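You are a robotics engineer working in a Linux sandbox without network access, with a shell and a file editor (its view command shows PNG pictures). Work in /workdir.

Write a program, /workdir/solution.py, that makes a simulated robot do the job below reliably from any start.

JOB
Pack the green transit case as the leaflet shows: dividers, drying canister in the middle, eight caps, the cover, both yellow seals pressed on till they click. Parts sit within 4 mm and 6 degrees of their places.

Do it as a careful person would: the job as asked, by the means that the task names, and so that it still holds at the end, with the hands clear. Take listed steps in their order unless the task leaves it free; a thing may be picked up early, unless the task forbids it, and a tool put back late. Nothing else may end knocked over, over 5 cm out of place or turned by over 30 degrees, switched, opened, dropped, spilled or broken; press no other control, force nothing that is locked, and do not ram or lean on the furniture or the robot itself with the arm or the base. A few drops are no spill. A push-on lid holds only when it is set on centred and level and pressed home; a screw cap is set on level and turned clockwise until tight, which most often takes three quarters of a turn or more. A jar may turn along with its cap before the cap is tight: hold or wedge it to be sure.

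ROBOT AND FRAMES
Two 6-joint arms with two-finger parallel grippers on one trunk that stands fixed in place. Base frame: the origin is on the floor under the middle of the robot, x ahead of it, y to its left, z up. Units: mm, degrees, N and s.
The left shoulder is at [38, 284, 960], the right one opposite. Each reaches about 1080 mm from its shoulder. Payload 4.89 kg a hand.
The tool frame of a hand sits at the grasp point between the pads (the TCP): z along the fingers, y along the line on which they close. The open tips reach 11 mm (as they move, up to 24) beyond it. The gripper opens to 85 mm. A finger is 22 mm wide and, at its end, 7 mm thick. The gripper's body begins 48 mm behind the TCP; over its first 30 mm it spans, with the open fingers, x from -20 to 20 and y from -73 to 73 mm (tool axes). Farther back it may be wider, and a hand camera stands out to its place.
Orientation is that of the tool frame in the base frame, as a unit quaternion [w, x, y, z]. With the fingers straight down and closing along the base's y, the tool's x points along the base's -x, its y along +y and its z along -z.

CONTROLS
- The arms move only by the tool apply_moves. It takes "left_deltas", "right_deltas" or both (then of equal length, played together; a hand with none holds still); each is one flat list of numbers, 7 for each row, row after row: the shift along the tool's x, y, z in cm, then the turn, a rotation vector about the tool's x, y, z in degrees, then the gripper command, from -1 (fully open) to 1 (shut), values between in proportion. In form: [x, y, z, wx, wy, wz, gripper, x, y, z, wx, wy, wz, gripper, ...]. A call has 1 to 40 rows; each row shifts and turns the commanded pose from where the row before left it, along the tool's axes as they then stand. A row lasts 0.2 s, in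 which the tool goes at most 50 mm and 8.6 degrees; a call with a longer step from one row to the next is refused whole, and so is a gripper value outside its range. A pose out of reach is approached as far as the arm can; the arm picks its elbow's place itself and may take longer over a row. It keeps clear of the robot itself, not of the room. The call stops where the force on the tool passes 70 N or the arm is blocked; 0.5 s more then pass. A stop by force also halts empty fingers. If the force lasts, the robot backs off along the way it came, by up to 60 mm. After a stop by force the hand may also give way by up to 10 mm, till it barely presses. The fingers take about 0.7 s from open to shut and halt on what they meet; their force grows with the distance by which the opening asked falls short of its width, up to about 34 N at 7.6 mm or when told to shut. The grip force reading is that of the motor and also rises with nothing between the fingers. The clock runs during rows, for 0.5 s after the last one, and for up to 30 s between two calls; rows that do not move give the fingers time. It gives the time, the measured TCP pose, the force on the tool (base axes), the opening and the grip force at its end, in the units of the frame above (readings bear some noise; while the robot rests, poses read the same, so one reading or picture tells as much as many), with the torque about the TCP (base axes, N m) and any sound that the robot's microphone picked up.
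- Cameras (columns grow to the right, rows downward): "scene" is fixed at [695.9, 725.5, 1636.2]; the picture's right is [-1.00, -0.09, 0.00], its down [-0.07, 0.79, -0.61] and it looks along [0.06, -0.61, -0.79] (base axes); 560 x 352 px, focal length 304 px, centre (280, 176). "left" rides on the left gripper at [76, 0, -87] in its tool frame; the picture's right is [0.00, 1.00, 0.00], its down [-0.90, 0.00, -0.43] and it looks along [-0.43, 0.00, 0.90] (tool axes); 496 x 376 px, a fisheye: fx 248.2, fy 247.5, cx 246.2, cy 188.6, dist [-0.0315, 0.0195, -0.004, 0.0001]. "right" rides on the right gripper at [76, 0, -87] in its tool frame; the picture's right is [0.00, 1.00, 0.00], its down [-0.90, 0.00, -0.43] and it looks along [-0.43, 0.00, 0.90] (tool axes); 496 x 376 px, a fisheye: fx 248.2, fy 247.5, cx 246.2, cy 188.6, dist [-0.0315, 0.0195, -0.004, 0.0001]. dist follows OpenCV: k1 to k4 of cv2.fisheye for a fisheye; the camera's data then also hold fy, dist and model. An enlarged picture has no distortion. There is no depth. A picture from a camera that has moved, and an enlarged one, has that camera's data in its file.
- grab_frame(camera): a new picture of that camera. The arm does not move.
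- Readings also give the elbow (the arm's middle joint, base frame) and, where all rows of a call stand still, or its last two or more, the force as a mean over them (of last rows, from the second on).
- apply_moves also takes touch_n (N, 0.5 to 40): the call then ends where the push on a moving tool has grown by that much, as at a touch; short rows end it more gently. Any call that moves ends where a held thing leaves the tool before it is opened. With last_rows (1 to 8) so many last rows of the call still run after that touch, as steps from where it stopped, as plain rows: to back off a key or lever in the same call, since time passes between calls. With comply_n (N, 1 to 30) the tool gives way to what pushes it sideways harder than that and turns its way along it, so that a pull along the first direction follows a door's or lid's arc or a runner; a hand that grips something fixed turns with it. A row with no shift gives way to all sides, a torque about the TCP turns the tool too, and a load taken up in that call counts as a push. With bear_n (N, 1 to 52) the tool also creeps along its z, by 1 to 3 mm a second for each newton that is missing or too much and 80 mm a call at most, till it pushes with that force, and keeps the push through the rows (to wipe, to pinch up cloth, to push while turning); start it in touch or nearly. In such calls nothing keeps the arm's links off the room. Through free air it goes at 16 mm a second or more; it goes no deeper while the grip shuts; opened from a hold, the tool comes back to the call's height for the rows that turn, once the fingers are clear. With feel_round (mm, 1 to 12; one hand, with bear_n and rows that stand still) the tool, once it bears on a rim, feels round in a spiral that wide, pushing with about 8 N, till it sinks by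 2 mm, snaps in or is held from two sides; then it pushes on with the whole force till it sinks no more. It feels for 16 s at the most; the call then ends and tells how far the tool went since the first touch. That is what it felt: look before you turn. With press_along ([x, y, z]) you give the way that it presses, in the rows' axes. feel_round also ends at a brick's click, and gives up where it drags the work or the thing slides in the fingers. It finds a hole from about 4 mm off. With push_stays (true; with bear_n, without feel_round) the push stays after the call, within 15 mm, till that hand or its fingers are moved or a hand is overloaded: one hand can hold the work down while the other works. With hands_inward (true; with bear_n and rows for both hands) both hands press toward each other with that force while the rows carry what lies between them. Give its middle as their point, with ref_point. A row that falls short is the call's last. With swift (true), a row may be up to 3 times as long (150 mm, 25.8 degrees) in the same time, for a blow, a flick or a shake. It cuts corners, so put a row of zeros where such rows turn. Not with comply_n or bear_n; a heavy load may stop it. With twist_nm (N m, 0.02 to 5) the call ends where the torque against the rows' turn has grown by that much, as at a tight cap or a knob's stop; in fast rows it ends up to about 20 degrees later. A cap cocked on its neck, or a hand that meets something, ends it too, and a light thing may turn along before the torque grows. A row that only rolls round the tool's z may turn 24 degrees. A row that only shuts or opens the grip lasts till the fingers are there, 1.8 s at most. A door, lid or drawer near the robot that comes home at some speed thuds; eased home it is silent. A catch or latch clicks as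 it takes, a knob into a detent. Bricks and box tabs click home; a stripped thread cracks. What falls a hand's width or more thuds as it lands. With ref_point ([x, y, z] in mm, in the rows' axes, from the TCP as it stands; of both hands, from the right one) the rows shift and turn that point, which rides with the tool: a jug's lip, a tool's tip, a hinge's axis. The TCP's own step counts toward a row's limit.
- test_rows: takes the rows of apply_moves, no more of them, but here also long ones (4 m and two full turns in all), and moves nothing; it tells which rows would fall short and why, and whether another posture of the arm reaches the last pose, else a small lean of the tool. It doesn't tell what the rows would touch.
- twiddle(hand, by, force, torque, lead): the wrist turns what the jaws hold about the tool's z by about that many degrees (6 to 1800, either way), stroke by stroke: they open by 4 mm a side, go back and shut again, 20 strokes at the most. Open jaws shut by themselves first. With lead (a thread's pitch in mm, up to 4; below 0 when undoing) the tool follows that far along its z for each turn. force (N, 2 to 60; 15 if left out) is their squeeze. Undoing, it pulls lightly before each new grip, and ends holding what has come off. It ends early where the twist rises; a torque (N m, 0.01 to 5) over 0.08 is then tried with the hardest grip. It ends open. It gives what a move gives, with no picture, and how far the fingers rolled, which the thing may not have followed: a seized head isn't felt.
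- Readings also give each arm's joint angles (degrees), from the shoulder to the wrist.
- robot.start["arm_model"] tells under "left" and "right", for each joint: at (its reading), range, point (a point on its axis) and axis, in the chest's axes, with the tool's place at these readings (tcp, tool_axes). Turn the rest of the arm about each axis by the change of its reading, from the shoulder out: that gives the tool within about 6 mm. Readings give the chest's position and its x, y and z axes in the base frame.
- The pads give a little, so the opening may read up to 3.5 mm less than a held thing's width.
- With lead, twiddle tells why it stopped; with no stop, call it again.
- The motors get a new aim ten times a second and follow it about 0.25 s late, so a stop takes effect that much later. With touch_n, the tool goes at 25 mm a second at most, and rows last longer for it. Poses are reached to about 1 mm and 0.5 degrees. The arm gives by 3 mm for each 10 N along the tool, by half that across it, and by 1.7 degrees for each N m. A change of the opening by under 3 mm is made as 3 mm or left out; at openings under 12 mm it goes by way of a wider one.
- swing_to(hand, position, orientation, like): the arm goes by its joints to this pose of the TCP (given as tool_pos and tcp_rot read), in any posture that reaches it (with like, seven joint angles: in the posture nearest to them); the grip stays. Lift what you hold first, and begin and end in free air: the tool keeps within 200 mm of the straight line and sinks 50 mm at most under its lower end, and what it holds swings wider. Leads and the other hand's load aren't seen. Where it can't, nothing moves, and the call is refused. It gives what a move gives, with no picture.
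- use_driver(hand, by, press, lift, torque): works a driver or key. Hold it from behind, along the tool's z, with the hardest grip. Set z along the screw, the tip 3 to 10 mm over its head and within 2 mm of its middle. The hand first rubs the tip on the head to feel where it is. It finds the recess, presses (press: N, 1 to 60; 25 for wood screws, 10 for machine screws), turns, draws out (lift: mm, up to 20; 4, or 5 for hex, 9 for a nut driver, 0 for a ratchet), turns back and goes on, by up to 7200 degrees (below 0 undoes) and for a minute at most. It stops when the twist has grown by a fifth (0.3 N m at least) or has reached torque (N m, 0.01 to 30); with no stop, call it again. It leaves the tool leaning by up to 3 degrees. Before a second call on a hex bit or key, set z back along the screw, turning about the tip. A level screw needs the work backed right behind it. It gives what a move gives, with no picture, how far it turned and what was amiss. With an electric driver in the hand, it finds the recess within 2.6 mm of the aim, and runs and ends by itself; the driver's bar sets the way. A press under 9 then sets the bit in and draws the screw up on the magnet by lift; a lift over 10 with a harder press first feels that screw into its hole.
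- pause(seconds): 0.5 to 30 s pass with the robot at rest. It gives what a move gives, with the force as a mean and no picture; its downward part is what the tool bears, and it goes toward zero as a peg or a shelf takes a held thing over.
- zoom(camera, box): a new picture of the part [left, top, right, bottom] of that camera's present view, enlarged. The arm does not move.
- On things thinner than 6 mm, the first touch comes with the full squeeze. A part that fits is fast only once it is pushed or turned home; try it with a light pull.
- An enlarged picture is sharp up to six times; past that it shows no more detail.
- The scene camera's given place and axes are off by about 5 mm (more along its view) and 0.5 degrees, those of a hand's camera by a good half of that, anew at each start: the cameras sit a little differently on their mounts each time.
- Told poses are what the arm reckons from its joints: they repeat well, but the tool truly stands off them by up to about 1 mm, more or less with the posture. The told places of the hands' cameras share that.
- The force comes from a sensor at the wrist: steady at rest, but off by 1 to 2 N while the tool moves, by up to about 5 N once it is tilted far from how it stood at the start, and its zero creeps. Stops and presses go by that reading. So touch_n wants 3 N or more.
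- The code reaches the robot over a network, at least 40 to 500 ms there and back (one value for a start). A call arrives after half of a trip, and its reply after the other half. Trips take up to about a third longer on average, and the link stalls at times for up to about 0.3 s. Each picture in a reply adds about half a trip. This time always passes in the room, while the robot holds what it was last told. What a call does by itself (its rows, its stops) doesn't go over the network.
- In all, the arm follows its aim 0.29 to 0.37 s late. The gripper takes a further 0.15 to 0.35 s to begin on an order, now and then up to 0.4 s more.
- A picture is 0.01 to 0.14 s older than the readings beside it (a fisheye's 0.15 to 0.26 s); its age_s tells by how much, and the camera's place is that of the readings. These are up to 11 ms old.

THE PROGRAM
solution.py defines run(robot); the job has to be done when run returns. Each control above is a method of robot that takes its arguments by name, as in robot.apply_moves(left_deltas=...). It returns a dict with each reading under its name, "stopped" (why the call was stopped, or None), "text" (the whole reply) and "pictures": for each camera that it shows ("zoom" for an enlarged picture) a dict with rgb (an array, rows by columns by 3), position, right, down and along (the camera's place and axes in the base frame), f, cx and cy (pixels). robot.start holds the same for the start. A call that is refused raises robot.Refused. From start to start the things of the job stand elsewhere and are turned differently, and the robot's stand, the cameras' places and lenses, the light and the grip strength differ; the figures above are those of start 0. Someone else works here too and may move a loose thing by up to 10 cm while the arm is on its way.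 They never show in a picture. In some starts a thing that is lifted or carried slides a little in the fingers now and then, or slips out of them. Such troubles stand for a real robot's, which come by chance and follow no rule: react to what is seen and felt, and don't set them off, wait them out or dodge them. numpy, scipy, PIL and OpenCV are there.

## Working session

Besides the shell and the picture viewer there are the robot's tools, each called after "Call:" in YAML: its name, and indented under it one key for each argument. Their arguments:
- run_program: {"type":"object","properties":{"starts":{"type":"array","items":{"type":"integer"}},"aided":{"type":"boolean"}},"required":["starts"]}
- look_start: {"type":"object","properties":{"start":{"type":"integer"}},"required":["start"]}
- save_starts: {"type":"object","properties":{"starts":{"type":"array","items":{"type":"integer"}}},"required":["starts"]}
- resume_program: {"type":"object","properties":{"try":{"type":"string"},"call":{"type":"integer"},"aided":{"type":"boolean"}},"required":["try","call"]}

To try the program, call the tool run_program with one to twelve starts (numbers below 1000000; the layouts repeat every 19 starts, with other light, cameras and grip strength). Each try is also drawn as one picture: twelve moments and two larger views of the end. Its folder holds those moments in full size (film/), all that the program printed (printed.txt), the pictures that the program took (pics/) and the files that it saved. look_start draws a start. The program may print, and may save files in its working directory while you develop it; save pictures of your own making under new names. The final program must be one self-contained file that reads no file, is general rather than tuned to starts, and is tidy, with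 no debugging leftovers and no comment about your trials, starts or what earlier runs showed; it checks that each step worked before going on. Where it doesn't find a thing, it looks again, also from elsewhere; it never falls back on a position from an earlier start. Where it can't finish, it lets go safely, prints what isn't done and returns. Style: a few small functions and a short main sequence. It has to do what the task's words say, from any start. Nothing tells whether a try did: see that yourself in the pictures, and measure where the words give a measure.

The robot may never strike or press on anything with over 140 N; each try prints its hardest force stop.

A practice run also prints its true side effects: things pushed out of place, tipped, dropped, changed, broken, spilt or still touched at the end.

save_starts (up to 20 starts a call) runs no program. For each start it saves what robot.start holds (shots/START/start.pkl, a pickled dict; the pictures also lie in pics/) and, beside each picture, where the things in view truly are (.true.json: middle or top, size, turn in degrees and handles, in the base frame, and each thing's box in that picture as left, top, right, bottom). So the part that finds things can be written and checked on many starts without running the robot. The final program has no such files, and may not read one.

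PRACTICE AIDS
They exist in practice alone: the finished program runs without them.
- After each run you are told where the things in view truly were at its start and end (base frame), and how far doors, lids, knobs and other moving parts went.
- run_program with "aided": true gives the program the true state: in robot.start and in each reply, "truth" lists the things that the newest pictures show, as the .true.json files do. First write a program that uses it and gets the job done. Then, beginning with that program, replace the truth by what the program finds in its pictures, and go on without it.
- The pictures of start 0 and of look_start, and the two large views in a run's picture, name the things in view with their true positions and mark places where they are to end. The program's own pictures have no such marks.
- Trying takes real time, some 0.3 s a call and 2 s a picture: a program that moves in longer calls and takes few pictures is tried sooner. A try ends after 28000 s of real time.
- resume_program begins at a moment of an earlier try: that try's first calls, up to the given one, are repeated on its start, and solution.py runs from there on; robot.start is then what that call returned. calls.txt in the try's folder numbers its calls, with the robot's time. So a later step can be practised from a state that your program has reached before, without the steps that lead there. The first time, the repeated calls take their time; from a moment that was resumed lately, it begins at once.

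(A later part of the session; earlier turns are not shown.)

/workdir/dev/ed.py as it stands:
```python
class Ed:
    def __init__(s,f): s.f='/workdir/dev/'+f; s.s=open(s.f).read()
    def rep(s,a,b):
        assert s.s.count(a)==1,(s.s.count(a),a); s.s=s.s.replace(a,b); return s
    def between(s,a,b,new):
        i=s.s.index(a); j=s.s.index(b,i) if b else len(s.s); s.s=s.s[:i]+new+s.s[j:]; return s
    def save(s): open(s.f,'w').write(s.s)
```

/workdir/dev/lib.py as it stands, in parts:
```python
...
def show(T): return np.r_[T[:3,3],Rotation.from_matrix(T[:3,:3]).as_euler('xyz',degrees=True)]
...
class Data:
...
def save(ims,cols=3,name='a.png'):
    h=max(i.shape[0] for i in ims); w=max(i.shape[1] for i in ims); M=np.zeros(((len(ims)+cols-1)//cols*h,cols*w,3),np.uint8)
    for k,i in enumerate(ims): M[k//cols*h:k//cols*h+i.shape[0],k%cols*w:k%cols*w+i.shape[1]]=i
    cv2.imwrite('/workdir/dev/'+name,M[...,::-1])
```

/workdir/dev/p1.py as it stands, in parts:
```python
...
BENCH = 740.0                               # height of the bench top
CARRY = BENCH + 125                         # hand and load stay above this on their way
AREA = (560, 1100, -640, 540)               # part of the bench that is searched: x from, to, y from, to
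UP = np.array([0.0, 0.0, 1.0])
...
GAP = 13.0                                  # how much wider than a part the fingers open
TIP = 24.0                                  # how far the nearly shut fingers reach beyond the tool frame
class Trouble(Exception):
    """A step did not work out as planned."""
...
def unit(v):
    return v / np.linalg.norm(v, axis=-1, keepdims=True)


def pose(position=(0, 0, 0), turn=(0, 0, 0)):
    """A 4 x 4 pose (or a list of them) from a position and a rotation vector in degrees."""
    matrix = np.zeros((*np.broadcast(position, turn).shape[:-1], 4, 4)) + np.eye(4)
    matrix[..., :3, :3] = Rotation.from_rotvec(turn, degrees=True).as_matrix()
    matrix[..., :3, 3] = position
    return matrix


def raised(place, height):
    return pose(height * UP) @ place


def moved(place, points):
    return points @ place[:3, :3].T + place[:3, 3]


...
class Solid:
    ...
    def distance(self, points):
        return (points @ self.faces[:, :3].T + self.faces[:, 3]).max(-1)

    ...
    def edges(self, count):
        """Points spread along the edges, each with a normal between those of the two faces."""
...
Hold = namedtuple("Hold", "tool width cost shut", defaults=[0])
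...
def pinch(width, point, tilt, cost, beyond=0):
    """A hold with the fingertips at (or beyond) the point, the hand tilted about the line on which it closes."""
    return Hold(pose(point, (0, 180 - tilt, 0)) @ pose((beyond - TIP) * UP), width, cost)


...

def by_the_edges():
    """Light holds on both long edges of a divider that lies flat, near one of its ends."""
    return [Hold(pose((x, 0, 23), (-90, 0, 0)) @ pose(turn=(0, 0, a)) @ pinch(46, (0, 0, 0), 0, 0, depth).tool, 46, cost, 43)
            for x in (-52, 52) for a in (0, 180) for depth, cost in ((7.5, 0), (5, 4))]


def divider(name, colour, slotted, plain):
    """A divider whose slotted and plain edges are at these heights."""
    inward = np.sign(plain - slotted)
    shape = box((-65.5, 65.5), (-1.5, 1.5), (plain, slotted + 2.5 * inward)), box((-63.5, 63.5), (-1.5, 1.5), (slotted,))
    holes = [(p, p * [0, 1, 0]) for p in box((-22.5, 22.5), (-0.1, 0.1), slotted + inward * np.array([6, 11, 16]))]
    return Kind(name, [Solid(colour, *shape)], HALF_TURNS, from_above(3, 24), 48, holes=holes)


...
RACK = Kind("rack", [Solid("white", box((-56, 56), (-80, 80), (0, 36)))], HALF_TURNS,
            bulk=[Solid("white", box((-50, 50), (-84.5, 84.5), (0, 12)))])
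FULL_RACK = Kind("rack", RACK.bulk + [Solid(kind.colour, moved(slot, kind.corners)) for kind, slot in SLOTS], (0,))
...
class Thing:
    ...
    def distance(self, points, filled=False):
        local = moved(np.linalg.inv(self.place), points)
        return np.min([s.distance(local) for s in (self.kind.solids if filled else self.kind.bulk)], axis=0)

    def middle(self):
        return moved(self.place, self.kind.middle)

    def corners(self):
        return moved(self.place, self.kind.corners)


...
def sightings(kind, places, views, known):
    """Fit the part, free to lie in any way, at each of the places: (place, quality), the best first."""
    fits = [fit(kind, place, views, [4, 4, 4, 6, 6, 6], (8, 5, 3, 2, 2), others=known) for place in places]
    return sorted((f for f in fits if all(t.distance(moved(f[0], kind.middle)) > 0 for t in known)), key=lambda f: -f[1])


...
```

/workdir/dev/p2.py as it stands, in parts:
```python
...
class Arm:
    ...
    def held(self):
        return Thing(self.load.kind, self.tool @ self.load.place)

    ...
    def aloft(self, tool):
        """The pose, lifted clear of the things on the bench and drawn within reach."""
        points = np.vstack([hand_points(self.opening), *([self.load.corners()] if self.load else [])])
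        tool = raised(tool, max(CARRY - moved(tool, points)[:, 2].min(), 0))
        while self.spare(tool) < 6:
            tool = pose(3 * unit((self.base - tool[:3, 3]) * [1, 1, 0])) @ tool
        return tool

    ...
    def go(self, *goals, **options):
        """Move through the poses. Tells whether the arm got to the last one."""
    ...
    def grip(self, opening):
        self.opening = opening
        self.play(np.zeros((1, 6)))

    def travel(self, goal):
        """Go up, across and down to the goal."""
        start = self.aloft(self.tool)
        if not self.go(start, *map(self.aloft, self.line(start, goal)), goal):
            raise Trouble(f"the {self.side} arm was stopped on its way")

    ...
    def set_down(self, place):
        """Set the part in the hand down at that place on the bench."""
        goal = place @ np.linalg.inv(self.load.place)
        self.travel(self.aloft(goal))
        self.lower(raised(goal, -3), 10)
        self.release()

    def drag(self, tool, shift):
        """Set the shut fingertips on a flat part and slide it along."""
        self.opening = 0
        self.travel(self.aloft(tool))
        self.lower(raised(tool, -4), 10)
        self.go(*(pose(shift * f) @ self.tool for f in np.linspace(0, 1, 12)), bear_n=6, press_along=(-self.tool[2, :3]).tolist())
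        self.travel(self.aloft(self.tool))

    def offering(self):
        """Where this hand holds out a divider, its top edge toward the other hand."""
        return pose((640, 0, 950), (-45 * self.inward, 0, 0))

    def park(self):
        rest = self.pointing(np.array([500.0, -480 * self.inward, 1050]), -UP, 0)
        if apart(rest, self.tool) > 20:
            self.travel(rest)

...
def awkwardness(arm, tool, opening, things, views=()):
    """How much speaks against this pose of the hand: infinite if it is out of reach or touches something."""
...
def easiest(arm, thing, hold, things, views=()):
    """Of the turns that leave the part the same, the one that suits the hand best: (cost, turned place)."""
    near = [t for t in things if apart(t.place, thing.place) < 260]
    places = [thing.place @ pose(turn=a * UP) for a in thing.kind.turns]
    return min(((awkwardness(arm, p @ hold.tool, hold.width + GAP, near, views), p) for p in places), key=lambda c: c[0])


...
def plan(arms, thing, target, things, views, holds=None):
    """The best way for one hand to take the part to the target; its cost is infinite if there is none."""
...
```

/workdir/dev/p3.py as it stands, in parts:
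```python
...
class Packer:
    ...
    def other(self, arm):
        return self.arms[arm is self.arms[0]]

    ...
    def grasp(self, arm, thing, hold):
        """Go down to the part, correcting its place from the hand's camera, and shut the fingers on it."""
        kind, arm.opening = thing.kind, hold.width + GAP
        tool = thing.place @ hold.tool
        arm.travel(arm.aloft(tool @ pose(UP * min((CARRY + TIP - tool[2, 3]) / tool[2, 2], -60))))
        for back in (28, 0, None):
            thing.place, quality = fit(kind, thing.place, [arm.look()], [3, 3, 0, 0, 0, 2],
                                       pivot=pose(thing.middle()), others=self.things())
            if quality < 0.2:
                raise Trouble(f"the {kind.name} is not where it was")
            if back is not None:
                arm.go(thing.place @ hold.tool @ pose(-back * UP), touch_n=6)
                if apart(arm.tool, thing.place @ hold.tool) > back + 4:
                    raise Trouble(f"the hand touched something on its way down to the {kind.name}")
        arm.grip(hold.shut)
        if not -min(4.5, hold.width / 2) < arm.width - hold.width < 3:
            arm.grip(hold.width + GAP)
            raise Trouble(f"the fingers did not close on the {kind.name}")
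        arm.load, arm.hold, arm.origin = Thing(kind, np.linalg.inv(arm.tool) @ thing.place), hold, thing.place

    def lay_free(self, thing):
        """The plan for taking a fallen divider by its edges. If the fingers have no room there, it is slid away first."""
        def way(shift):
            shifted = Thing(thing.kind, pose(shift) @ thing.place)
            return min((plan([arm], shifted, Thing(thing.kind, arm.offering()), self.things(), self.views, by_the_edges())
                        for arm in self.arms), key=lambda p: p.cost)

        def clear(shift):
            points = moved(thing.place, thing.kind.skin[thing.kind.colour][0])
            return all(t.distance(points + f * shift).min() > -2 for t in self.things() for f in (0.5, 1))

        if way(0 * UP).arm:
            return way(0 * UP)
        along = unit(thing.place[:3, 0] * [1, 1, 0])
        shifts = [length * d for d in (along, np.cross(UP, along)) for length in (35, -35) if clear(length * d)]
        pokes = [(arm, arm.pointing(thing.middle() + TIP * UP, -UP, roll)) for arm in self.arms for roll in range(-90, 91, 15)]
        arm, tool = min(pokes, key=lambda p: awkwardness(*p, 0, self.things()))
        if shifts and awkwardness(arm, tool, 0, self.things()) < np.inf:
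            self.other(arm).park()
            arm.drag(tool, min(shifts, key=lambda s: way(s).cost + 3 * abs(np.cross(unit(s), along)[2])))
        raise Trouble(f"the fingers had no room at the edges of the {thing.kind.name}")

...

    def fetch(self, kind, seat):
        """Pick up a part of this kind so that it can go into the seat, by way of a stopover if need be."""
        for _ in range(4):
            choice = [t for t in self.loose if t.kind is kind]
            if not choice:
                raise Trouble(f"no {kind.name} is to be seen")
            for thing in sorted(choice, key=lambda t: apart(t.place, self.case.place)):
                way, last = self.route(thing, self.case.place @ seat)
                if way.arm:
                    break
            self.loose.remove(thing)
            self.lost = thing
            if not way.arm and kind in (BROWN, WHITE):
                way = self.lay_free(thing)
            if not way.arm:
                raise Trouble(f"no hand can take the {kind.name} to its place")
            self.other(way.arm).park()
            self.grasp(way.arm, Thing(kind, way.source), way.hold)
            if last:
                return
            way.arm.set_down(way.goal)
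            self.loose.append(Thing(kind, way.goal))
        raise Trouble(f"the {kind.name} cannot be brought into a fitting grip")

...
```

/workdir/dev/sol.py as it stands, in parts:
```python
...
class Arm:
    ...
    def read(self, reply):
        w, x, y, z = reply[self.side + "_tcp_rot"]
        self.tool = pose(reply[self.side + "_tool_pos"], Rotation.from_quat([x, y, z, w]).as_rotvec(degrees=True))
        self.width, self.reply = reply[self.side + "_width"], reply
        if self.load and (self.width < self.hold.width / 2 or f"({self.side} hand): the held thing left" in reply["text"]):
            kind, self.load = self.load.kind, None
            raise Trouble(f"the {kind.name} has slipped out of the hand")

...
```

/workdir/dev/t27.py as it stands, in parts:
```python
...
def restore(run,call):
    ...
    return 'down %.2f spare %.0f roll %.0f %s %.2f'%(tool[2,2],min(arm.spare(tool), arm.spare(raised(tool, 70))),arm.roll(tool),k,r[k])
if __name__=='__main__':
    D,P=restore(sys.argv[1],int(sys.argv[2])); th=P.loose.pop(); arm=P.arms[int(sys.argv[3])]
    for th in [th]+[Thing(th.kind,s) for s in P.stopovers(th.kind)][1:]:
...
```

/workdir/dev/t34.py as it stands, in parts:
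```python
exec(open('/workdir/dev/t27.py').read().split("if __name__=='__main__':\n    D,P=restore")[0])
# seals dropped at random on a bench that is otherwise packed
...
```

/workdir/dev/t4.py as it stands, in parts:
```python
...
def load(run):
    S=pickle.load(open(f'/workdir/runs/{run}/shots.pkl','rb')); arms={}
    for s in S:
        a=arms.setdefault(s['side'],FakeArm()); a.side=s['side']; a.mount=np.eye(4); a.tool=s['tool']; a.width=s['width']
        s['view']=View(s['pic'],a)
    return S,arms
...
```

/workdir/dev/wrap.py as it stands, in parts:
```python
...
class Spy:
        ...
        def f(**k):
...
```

```bash
cd /workdir/runs; for s in 2 4 5; do echo == $s; grep -v " stock\|fit#\|NOPLAN" 019_start$s/log.txt | awk '/DROP/{p=1} p' | grep -v "PLAN brown.*to \[640" | cut -c1-165 | head -34; done
```

```text
== 2
42 t140 DROP brown divider lift 44 tilt [ 1.6 -6.3  0. ]
43 t142 TROUBLE forced drop
58 t178 SEARCH brown divider truth [([708.0, 125.0, 767.0], -90.0, 0), ([752.0, 132.0, 767.0], -90.0, 0)]
67 t223 SEARCH found [751.9 132.7 743.7   0.1   0.  -90.1]err [-0.1  0.7 -0.3] yaw -90.0 tilt 0
67 t223 PLAN brown divider [751.9 132.7 743.7   0.1   0.  -90.1] right tilt 0 w 3 roll 120 -75 to [833.3 -97.  746. ] cost 20.3
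70 t234     r {'touch_n': 6} [751.5 132.7 820. ] F [0.2 0.1 0.1] M [0.0, 0.02, 0.0] w 16.0  
72 t237     r {'touch_n': 6} [751.6 132.8 792.1] F [ 0.3  0.1 -0.4] M [-0.04, 0.06, 0.0] w 16.0  
74 t239   grip 0 w 2.8 F [ 0.4  0.  -0.1]
83 t262     r {'touch_n': 4} [833.8 -98.3 794.3] F [0.  0.1 1.4] M [0.07, 0.04, 0.01] w 2.8  
83 t262   LOWER gap -0.1
84 t264   grip 16.0 w 16.0 F [-0.1  0.3  0. ]
85 t266 PLAN brown divider [707.7 125.2 744.    0.    0.  -89.8] right tilt 8 w 3 roll -61 -78 to [878.4 -98.7 746. ] cost 17.0
89 t278     r {'touch_n': 6} [706.9 120.3 821.2] F [ 0.7  0.1 -0.3] M [-0.01, 0.09, 0.04] w 16.0  
91 t281     r {'touch_n': 6} [707.1 124.2 793.2] F [ 1.2  0.  -0.5] M [0.02, 0.15, 0.03] w 16.0  
93 t284   grip 0 w 2.8 F [ 1.   0.  -0.6]
94 t285 DROP brown divider lift 56 tilt [4.5 0.1 0. ]
95 t288 TROUBLE forced drop
110 t324 SEARCH brown divider truth [([681.0, 122.0, 753.0], -90.0, 120), ([835.0, -98.0, 769.0], 88.0, 0)]
119 t367 SEARCH found [ 700.7  122.3  764.7 -121.4   -1.    90.3]err [ 0.   0.4 -0.3] yaw -90.0 tilt 120
121 t381     r {'touch_n': 4} [681.5 122.8 780.8] F [-0.3 -0.1  1.5] M [0.0, 0.07, 0.01] w 0.0 stopped in row 15 (right hand): the force on the tool changed by as mu
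121 t381   LOWER gap 8.1
122 t385     r {'bear_n': 6} [681.1 157.3 780. ] F [-2.3 -2.5  5.4] M [-0.03, 0.06, -0.01] w 0.0  
123 t387 TROUBLE the fingers had no room at the edges of the brown divider
138 t422 SEARCH brown divider truth [([681.0, 124.0, 752.0], -90.0, 119), ([835.0, -98.0, 769.0], 88.0, 0)]
147 t466 SEARCH found [700.4 124.7 763.8 120.3   0.7 -89.7]err [-0.5  0.7  0.2] yaw -90.0 tilt 119
149 t479     l {'touch_n': 4} [680.7 125.2 780.9] F [-0.5 -0.1  1.5] M [-0.05, 0.11, 0.01] w 0.0 stopped in row 14 (left hand): the force on the tool changed by as m
149 t479   LOWER gap 8.7
150 t483     l {'bear_n': 6} [680.5  91.  780.2] F [-2.2  3.   4.8] M [-0.06, 0.09, 0.03] w 0.0  
151 t486 TROUBLE the fingers had no room at the edges of the brown divider
166 t521 SEARCH brown divider truth [([681.0, 122.0, 752.0], -90.0, 119), ([835.0, -98.0, 769.0], 88.0, 0)]
175 t568 SEARCH found [700.3 122.4 763.7 120.3   0.6 -89.8]err [-0.5  0.4  0.1] yaw -90.0 tilt 119
177 t582     l {'touch_n': 4} [680.7 122.3 781. ] F [ 0.5 -0.1  1.9] M [0.0, 0.12, 0.02] w 0.0 stopped in row 14 (left hand): the force on the tool changed by as muc
177 t582   LOWER gap 8.9
178 t585     l {'bear_n': 6} [680.8  88.4 780.2] F [-1.5  3.1  5.6] M [-0.02, 0.02, 0.02] w 0.0  
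== 4
42 t142 DROP brown divider lift 53 tilt [ 7.7 -4.6 -0. ]
43 t144 TROUBLE forced drop
58 t179 SEARCH brown divider truth [([757.0, 175.0, 767.0], -90.0, 0), ([802.0, 179.0, 767.0], -90.0, 0)]
67 t225 SEARCH found [802.6 178.8 744.    0.3   0.3 -89.8]err [ 0.5 -0.3 -0. ] yaw -90.0 tilt 0
67 t225 PLAN brown divider [802.6 178.8 744.    0.3   0.3 -89.8] left tilt -15 w 3 roll -94 -111 to [869.6 -47.9 746. ] cost 23.1
70 t235     l {'touch_n': 6} [802.5 188.6 821.5] F [-0.6  0.1  0. ] M [-0.01, -0.08, 0.01] w 15.7  
72 t238     l {'touch_n': 6} [802.4 183.3 793.9] F [-0.3 -0.4 -0.1] M [0.04, -0.04, -0.01] w 15.7  
74 t240   grip 0 w 2.9 F [-0.2 -0.3  0. ]
83 t258     l {'touch_n': 4} [869.7 -45.7 843.7] F [-0.4 -0.4  0.2] M [0.01, -0.06, -0.01] w 2.9 stopped in row 11 (left hand): the force on the tool changed by as m
83 t258   LOWER gap 48.3
87 t265     l {'touch_n': 4} [869.7 -44.  829.1] F [-1.  -0.3 -1. ] M [0.04, -0.06, -0.04] w 2.9 stopped in row 17 (left hand): the force on the tool changed by as m
87 t265   LOWER gap 33.5
91 t274     l {'touch_n': 4} [869.3 -45.2 796.3] F [-0.3  0.   0.5] M [-0.02, -0.03, -0.02] w 2.9 stopped in row 28 (left hand): the force on the tool changed by as 
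91 t274   LOWER gap 0.8
92 t276   grip 16.0 w 16.0 F [-0.4 -0.1  0.1]
93 t278 PLAN brown divider [758.4 174.9 744.    0.    0.  -90. ] left tilt 35 w 3 roll 94 73 to [914.8 -46.6 746. ] cost 23.6
97 t296     l {'touch_n': 6} [758.1 200.4 816.5] F [-0.4 -0.4 -0.3] M [0.02, -0.02, 0.01] w 16.0  
99 t300     l {'touch_n': 6} [757.9 183.1 794. ] F [-0.6 -0.3 -0.5] M [-0.02, -0.04, 0.02] w 16.0  
101 t302   grip 0 w 2.9 F [-0.6 -0.4 -0.3]
102 t304 DROP brown divider lift 58 tilt [-5.1  1.2 -0. ]
103 t306 TROUBLE forced drop
118 t341 SEARCH brown divider truth [([748.0, 166.0, 757.0], -88.0, 90), ([870.0, -49.0, 769.0], -88.0, 0)]
127 t386 SEARCH found [771.  167.2 757.  -86.5  -0.7  92.7]err [0.  0.1 1.5] yaw -88.0 tilt 90
130 t397     l {'touch_n': 6} [753.4 112.7 805. ] F [-0.3 -0.3  0.3] M [0.06, -0.05, -0.01] w 59.2  
132 t400     l {'touch_n': 6} [751.  113.5 777. ] F [-0.7 -0.3  1.4] M [0.07, -0.06, -0.03] w 59.2  
134 t403     l {} [752.5 113.6 779.4] F [-0.3 -0.3  0. ] M [0.06, -0.02, -0.02] w 41.3 stopped in row 1 (left hand): the held thing left the tool; the comman ['stopp
134 t403   grip 43 w 41.3 F [-0.3 -0.3  0. ]
135 t405   grip 59.0 w 59.5 F [-0.2  0.  -0.7]
135 t405 TROUBLE the fingers did not close on the brown divider
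150 t439 SEARCH brown divider truth [([747.0, 166.0, 757.0], -88.0, 90), ([870.0, -49.0, 769.0], -88.0, 0)]
159 t485 SEARCH found [770.2 167.  757.2  86.2   0.7 -88.2]err [0.3 0.3 1.7] yaw -88.0 tilt 90
162 t496     l {'touch_n': 6} [751.2 112.9 804.8] F [ 0.1 -0.4  0.2] M [0.07, -0.01, 0.0] w 59.2  
164 t499     l {'touch_n': 6} [750.6 113.5 777.4] F [-0.4 -0.3  1.5] M [0.11, -0.07, -0.02] w 59.2  
166 t501   grip 43 w 44.0 F [2.1 0.2 4.8]
== 5
42 t133 DROP brown divider lift 113 tilt [14.7  4.1  0. ]
43 t134 TROUBLE forced drop
58 t166 SEARCH brown divider truth [([707.0, 125.0, 767.0], -90.0, 0), ([773.0, 122.0, 757.0], -90.0, 90)]
67 t208 SEARCH found [749.1 121.7 757.6 -89.2   0.5 -89.4]err [-0.9 -0.1  0.9] yaw -90.0 tilt 90
67 t208 PLAN brown divider [707.8 123.8 744.    0.    0.  -89.8] right tilt 0 w 3 roll 121 -83 to [826.2 -88.7 746. ] cost 16.0
70 t219     r {'touch_n': 6} [707.6 124.  820.7] F [-0.1  0.4  0.3] M [-0.06, -0.02, 0.01] w 16.5  
72 t221     r {'touch_n': 6} [707.4 124.2 791.4] F [-0.3  0.   0.5] M [-0.01, -0.03, 0.0] w 16.5  
74 t223   grip 0 w 2.8 F [0.  0.1 0.5]
83 t246     r {'touch_n': 4} [826.1 -86.6 797.2] F [-0.3  0.3  0.7] M [-0.04, -0.01, -0.02] w 2.8 stopped in row 29 (right hand): the force on the tool changed by as
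83 t246   LOWER gap 0.6
84 t247   grip 16.0 w 16.0 F [-0.7  0.2  0.5]
88 t268     l {'touch_n': 4} [772.1 121.5 783. ] F [ 0.6 -0.4  0.8] M [0.07, 0.06, 0.01] w 0.0 stopped in row 17 (left hand): the force on the tool changed by as muc
88 t268   LOWER gap 5.1
89 t272     l {'bear_n': 6} [772.3  86.5 782.8] F [1.1 2.5 6.5] M [0.04, 0.07, -0.01] w 0.0  
90 t274 TROUBLE the fingers had no room at the edges of the brown divider
105 t306 SEARCH brown divider truth [([827.0, -87.0, 769.0], 97.0, 0), ([774.0, 97.0, 757.0], -90.0, 90)]
114 t349 SEARCH found [749.7  96.4 756.9  87.9  -0.8  90.7]err [-1.4 -0.3  0.8] yaw -90.0 tilt 90
116 t362     l {'touch_n': 4} [773.2  96.5 782.9] F [ 0.5 -0.1  0.8] M [0.02, 0.04, 0.02] w 0.0 stopped in row 17 (left hand): the force on the tool changed by as mu
116 t362   LOWER gap 5.1
117 t366     l {'bear_n': 6} [737.8  96.2 779.9] F [ 2.6 -0.9  4. ] M [0.06, 0.03, 0.0] w 0.0  
118 t368 TROUBLE the fingers had no room at the edges of the brown divider
133 t398 SEARCH brown divider truth [([827.0, -87.0, 769.0], 97.0, 0), ([773.0, 97.0, 757.0], -90.0, 90)]
142 t440 SEARCH found [749.6  96.6 757.1  88.8  -0.4  90.5]err [-0.4 -0.2  0.5] yaw -90.0 tilt 90
144 t452     l {'touch_n': 4} [773.5  96.3 782.9] F [ 0.8 -0.1  0.6] M [0.03, 0.1, 0.01] w 0.0 stopped in row 17 (left hand): the force on the tool changed by as muc
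144 t452   LOWER gap 5.4
145 t456     l {'bear_n': 6} [738.2  96.7 779.9] F [0.  0.2 4.3] M [0.08, 0.12, -0.01] w 0.0  
146 t458 TROUBLE the fingers had no room at the edges of the brown divider
161 t489 SEARCH brown divider truth [([827.0, -87.0, 769.0], 97.0, 0), ([773.0, 97.0, 757.0], -90.0, 90)]
170 t530 SEARCH found [749.5  96.3 757.3  88.9  -0.6  90.8]err [-0.5 -0.3  0.8] yaw -90.0 tilt 90
172 t543     l {'touch_n': 4} [772.8  97.  782.9] F [0.  0.1 0.9] M [0.01, 0.07, 0.0] w 0.0 stopped in row 17 (left hand): the force on the tool changed by as muc 
172 t543   LOWER gap 5.1
173 t546     l {'bear_n': 6} [738.3  96.9 782.7] F [ 3.1 -0.6  5.7] M [0.04, 0.12, -0.01] w 0.0  
174 t549 TROUBLE the fingers had no room at the edges of the brown divider
189 t580 SEARCH brown divider truth [([827.0, -87.0, 769.0], 97.0, 0), ([745.0, 97.0, 757.0], -88.0, 90)]
```

```bash
cd /workdir/runs; awk '$1>=159 && $1<=200' 019_start4/log.txt | grep -v " stock\|NOPLAN" | cut -c1-190 | head -30; grep -n "^1[67][0-9]" 019_start4/calls.txt | cut -c1-160 | sed -n 5,14p; cd ../dev; export OMP_NUM_THREADS=1; cat > t38.py <<'E'
exec(open('/workdir/dev/lib.py').read())
ims=[]
for a in sys.argv[1:]:
    run,lo,hi=a.split(','); D=Data(run)
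    for i,r in enumerate(D.d['views']):
        if int(lo)<=r['n']<=int(hi): ims.append(r['pic']['rgb']); print(run,i,r['n'])
save(ims,3)
E
python3 t38.py 019_start4,129,133 019_start4,165,175 019_start2,114,116
```

```text
159 t485   fit#163 brown divider [60, 61, 62, 63] q0.95 d [ 0.   0.1  0.2 -0.2  0.3 -0.9] yaw-88.2 err [0.3 0.3 1.7] yaw -88.0 tilt 90
159 t485   fit#164 brown divider [60, 61, 62, 63] q0.95 d [ 3.  -0.9  1.1 -2.4  2.4 -0.9] yaw-88.2 err [0.3 0.3 1.7] yaw -88.0 tilt 90
159 t485   fit#165 brown divider [60, 61, 62, 63] q0.95 d [ 2.7 -1.3  1.3 -1.8  3.2 -2.5] yaw-88.2 err [0.3 0.3 1.7] yaw -88.0 tilt 90
159 t485   fit#166 brown divider [60, 61, 62, 63] q0.95 d [ 1.5  3.3  0.9  8.3  5.6 -8.4] yaw-88.2 err [0.3 0.3 1.7] yaw -88.0 tilt 90
159 t485   fit#167 brown divider [60, 61, 62, 63] q0.95 d [ 1.8  0.8  1.7 -0.8  2.2 -1.9] yaw-88.2 err [0.3 0.3 1.7] yaw -88.0 tilt 90
159 t485 SEARCH found [770.2 167.  757.2  86.2   0.7 -88.2]err [0.3 0.3 1.7] yaw -88.0 tilt 90
159 t485 PLAN brown divider [770.2 167.  757.2  86.2   0.7 -88.2] right tilt -29 w 46 roll -64 17 to [640.   0. 950.] cost 12.6
159 t485 PLAN brown divider [770.2 167.  757.2  86.2   0.7 -88.2] left tilt 29 w 46 roll 75 -14 to [640.   0. 950.] cost 10.7
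159 t485 PLAN brown divider [770.2 167.  757.2  86.2   0.7 -88.2] right tilt -29 w 46 roll -64 17 to [640.   0. 950.] cost 12.6
159 t485 PLAN brown divider [770.2 167.  757.2  86.2   0.7 -88.2] left tilt 29 w 46 roll 75 -14 to [640.   0. 950.] cost 10.7
161 t491   fit#168 brown divider [64] q0.92 d [ 0.7  0.  -0.2  0.  -0.3 -0. ] yaw-88.5 err [ 0.5 -0.3  1.7] yaw -88.0 tilt 90
162 t496     l {'touch_n': 6} [751.2 112.9 804.8] F [ 0.1 -0.4  0.2] M [0.07, -0.01, 0.0] w 59.2  
163 t496   fit#169 brown divider [65] q0.83 d [ 0.6  0.  -0.1 -0.   0.   0. ] yaw-88.4 err [ 0.5 -0.9  1.7] yaw -88.0 tilt 90
164 t499     l {'touch_n': 6} [750.6 113.5 777.4] F [-0.4 -0.3  1.5] M [0.11, -0.07, -0.02] w 59.2  
165 t499   fit#170 brown divider [66] q0.87 d [-1.4 -0.  -0.1 -0.   0.1  0. ] yaw-88.4 err [0.6 0.4 1.7] yaw -88.0 tilt 90
166 t501   grip 43 w 44.0 F [2.1 0.2 4.8]
167 t506 PLAN brown divider [640.2  -0.8 948.6  44.9   0.6   0.2] right tilt -22 w 3 roll -12 98 to [914.9 -45.7 746. ] cost 10.6
169 t511   fit#171 brown divider [67] q0.05 d [ 0.2 -1.5  1.5  0.  -0.6 -0.6] yaw-0.7 err [-106.6 -185.2  207.9] yaw -89.0 tilt 90
169 t511 TROUBLE the brown divider is not where it was
186 t569 PLAN brown divider [638.3  -0.  951.2  44.9   0.   -0.3] right tilt -22 w 3 roll -11 98 to [915. -46. 746.] cost 10.6
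188 t574   fit#181 brown divider [74] q0.03 d [ 0.2 -1.5  1.5  0.  -0.5 -0.5] yaw-1.1 err [-108.8 -184.4  210.5] yaw -89.0 tilt 90
188 t574 TROUBLE the brown divider is not where it was
164:164 499.3 s apply_moves
165:165 499.7 s grab_frame
166:166 501.4 s apply_moves
167:167 506.3 s apply_moves
168:168 511.2 s apply_moves
169:169 511.6 s grab_frame
170:170 515.7 s apply_moves
171:171 520.1 s apply_moves
172:172 525.1 s apply_moves
173:173 525.4 s grab_frame
019_start4 51 129
019_start4 52 131
019_start4 53 133
019_start4 66 165
019_start4 67 169
019_start4 68 173
019_start4 69 175
019_start2 44 114
019_start2 45 116
```

View /workdir/dev/a.png

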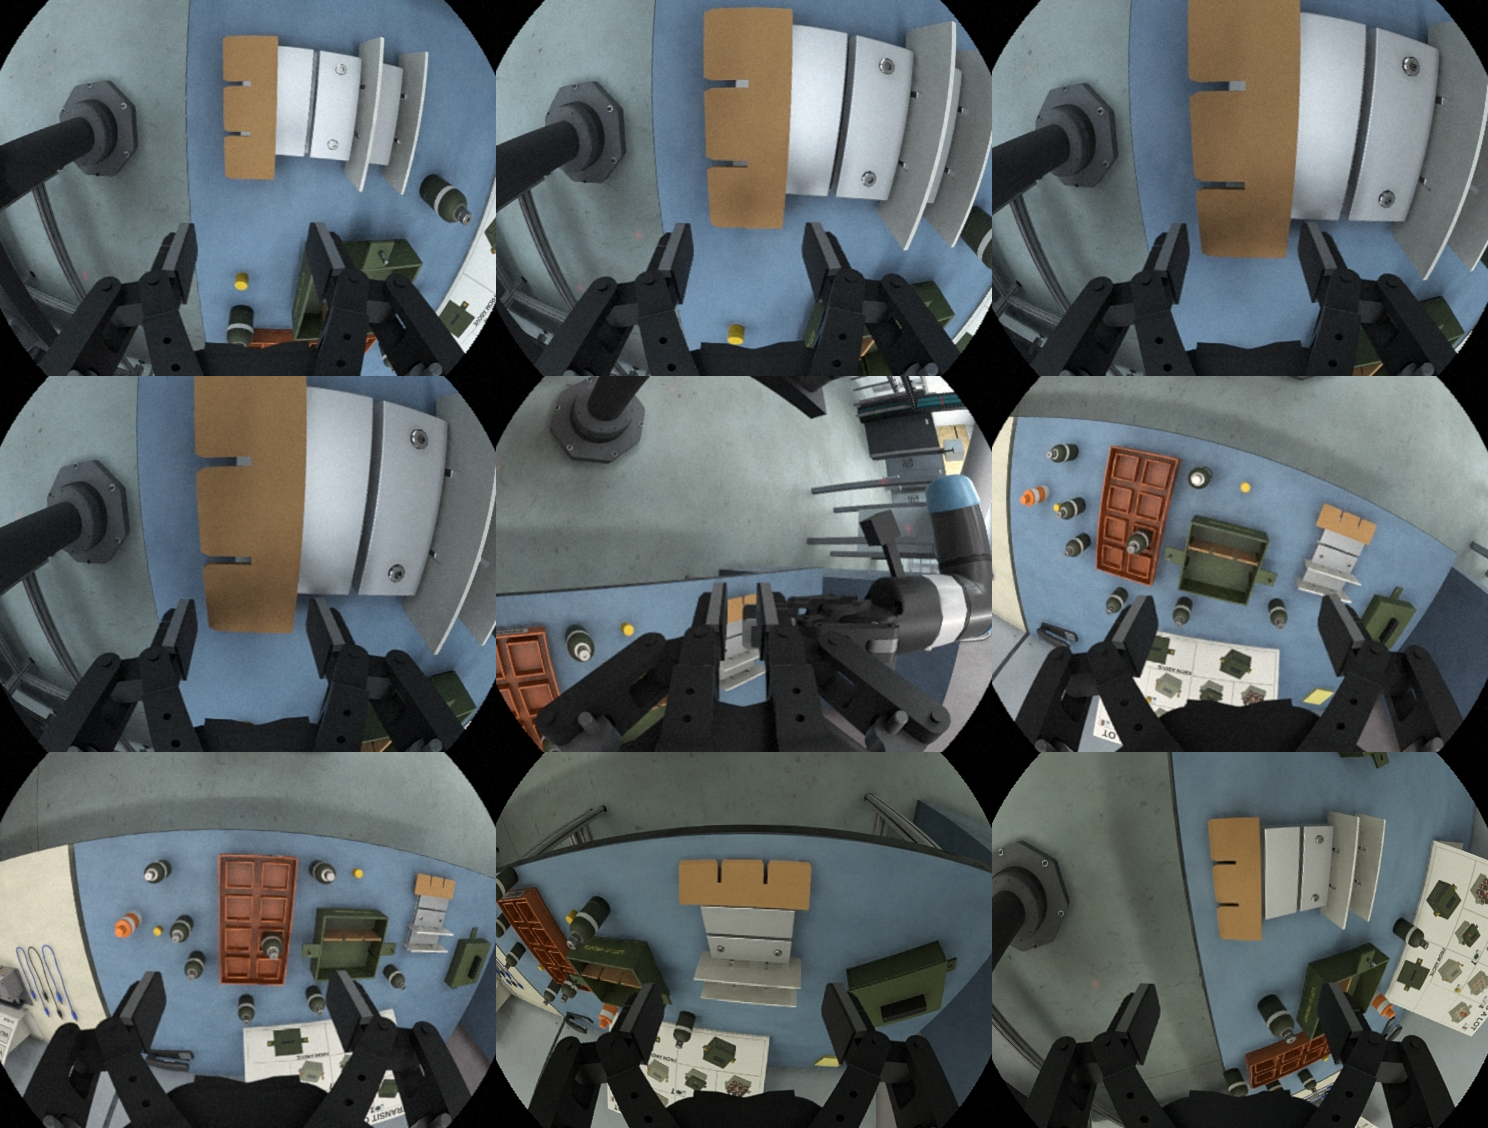

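```bash
cd /workdir/dev; python3 - <<'E'
from ed import Ed
Ed('p1.py').between('def by_the_edges','def divider(name','''def by_the_edges():
    """Light holds on both long edges of a divider that lies flat, at one of its ends."""
    return [Hold(pose((x, 0, 23), (-90, 0, 0)) @ pose(turn=a * UP) @ pinch(46, (0, 0, 0), 0, 0, 2).tool, 46, 0, 42)
            for x in (-57, 57) for a in (0, 180)]


''').rep('(-84.5, 84.5), (0, 12)))','(-84.5, 84.5), (0, RACK_TOP - BENCH)))').rep('''CARRY = BENCH + 125 ''','''RACK_TOP = BENCH + 15.5                     # and of the rack in which the dividers stand
CARRY = BENCH + 125 ''').rep('t.distance(moved(f[0], kind.middle)) > 0 for','t.distance(moved(f[0], kind.middle)) > -1 for').save()
Ed('p2.py').between('    def drag(','    def offering','''    def shove(self, start, end):
        """Push something along with the shut fingertips."""
        self.opening = 0
        self.travel(self.aloft(start))
        if self.go(raised(start, 30)) and self.go(start, touch_n=5):
            self.go(end, touch_n=8)
        self.travel(self.aloft(self.tool))

''').save()
Ed('p3.py').between('    def lay_free(','    def fetch(','''    def edge_plan(self, thing):
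        """The plan for taking a fallen divider by its edges and holding it out to the other hand."""
        plans = [plan([arm], thing, Thing(thing.kind, arm.offering()), self.things(), self.views, by_the_edges())
                 for arm in self.arms]
        return min(plans, key=lambda p: p.cost)

    def make_room(self, thing):
        """Push a fallen divider along by its end, to where the fingers get at its edges."""
        floor, length = (RACK_TOP, 35) if thing.corners()[:, 2].min() > BENCH + 8 else (BENCH, 75)
        skin, things, shoves = moved(thing.place, thing.kind.skin[thing.kind.colour][0]), self.things(), []
        for along in unit(thing.place[:3, 0] * [[1, 1, 0], [-1, -1, 0]]):
            shifts = [s * along for s in range(10, length + 1, 5) if all(t.distance(skin + s * along).min() > -2 for t in things)]
            for shift, arm, side, turn in product(shifts[-1:], self.arms, (0, 8, -8), (0, 180)):
                tip = thing.middle() - 85 * along + side * np.cross(UP, along)
                heading = np.degrees(np.arctan2(along[1], along[0])) + turn
                start = pose((*tip[:2], floor + 1.2 + TIP), heading * UP) @ pose(turn=(0, 180, 0))
                end = pose(shift + 8.5 * along) @ start
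                cost = sum(awkwardness(arm, raised(tool, 4), 0, things) for tool in (start, end)) + abs(side) / 2
                shoves.append((cost - np.linalg.norm(shift), arm, start, end))
        cost, arm, start, end = min(shoves, key=lambda s: s[0], default=[np.inf] * 4)
        if cost < np.inf:
            self.other(arm).park()
            arm.shove(start, end)

    def hand_over(self, giver, seat):
        """Pass a divider that is held by its edges to the other hand, which takes it by its faces."""
        kind, taker = giver.load.kind, self.other(giver)
        _, place = easiest(giver, Thing(kind, giver.offering()), giver.hold, [])
        giver.travel(place @ np.linalg.inv(giver.load.place))
        way = plan([taker], giver.held(), Thing(kind, self.case.place @ seat), self.things(), ())
        try:
            if not way.arm:
                raise Trouble(f"the other hand cannot take the {kind.name}")
            self.grasp(taker, Thing(kind, way.source), way.hold)
        except Trouble:
            taker.travel(taker.tool @ pose(-60 * UP))
            taker.park()
            giver.set_down(giver.origin)
            raise
        taker.origin, giver.load = giver.origin, None
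        giver.grip(giver.hold.width + GAP)
        giver.travel(giver.tool @ pose(-60 * UP))
        giver.park()

''').rep('''                way = self.lay_free(thing)
''','''                way = self.edge_plan(thing)
                if not way.arm:
                    self.make_room(thing)
''').rep('''        arm.grip(hold.shut)
''','''        if hold.shut:
            arm.go(*(arm.tool @ pose(depth * UP) for depth in range(1, 10)), touch_n=3)
        arm.grip(hold.shut)
''').save()
E
cat > t37.py <<'E'
exec(open('/workdir/dev/t27.py').read().split("if __name__=='__main__':\n    D,P=restore")[0])
Arm.shove=lambda s,t,e: print('   shove',s.side,show(t),e[:3,3]-t[:3,3]); Arm.park=lambda s:None
for arg in sys.argv[1:]:
    run,call=arg.split(','); D,P=restore(run,int(call)); th=P.loose.pop(); print(arg,show(th.place))
    w=P.edge_plan(th)
    if w.arm: print('   ',w.cost,w.arm.side,show(w.source@w.hold.tool))
    else: P.make_room(th)
E
export OMP_NUM_THREADS=1; python3 t37.py 018_start42,131 015_start2,67 019_start2,119 019_start4,127 019_start5,67 019_start5,114 & python3 t12.py 018_start35 018_start36 018_start40 018_start42 011_start23 011_start30 2>&1 | cut -c1-200 | tail -12; wait
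```

```text
018_start42,131 [838.9 178.7 758.6 -92.    0.2 -89.6]
    8.289854414379137 left [862.26 235.79 779.98 178.     0.2  -89.6 ]
015_start2,67 [754.9 129.  757.2  90.5   0.6 -89.3]
   shove left [730.86 213.71 780.7  180.     0.    90.7 ] [  0.53 -43.5    0.  ]
019_start2,119 [ 700.7  122.3  764.7 -121.4   -1.    90.3]
   shove right [ 672.62  207.36  765.2  -180.      0.    -89.7 ] [  0.44 -83.5    0.  ]
019_start4,127 [771.  167.2 757.  -86.5  -0.7  92.7]
    6.427075007941182 left [ 746.74  222.83  781.06 -176.5    -0.7    92.7 ]
019_start5,67 [749.1 121.7 757.6 -89.2   0.5 -89.4]
   shove right [772.99  36.94 780.7  180.     0.   -89.4 ] [-0.46 43.5   0.  ]
019_start5,114 [749.7  96.4 756.9  87.9  -0.8  90.7]
    5.871508028895342 left [ 772.58   39.36  778.93 -177.9     0.8   -89.3 ]
018_start35 t31 n16 sea 78.5 | t19 cap:r29(4) cap:l42(18) cap:r35(5) cov:l15(18)
018_start36 t32 n16 sea 189.8 | t4 cov:l8(17)
018_start40 t32 n16 sea 318.0 | t16 can:r29(6) cap:l42(15) cov:l42(23)
018_start42 t30 n16 sea 410.5 | t5 bro:l35(26) cap:r35(7) cap:r35(5) cov:l35(23)
011_start23 t33 n16 sea 411.9 | t6 bro:l35(26) cap:r35(7) cap:r35(5) cov:l29(23)
011_start30 t33 n16 sea 56.3 | t4 cap:l29(4) cov:l22(18)
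```

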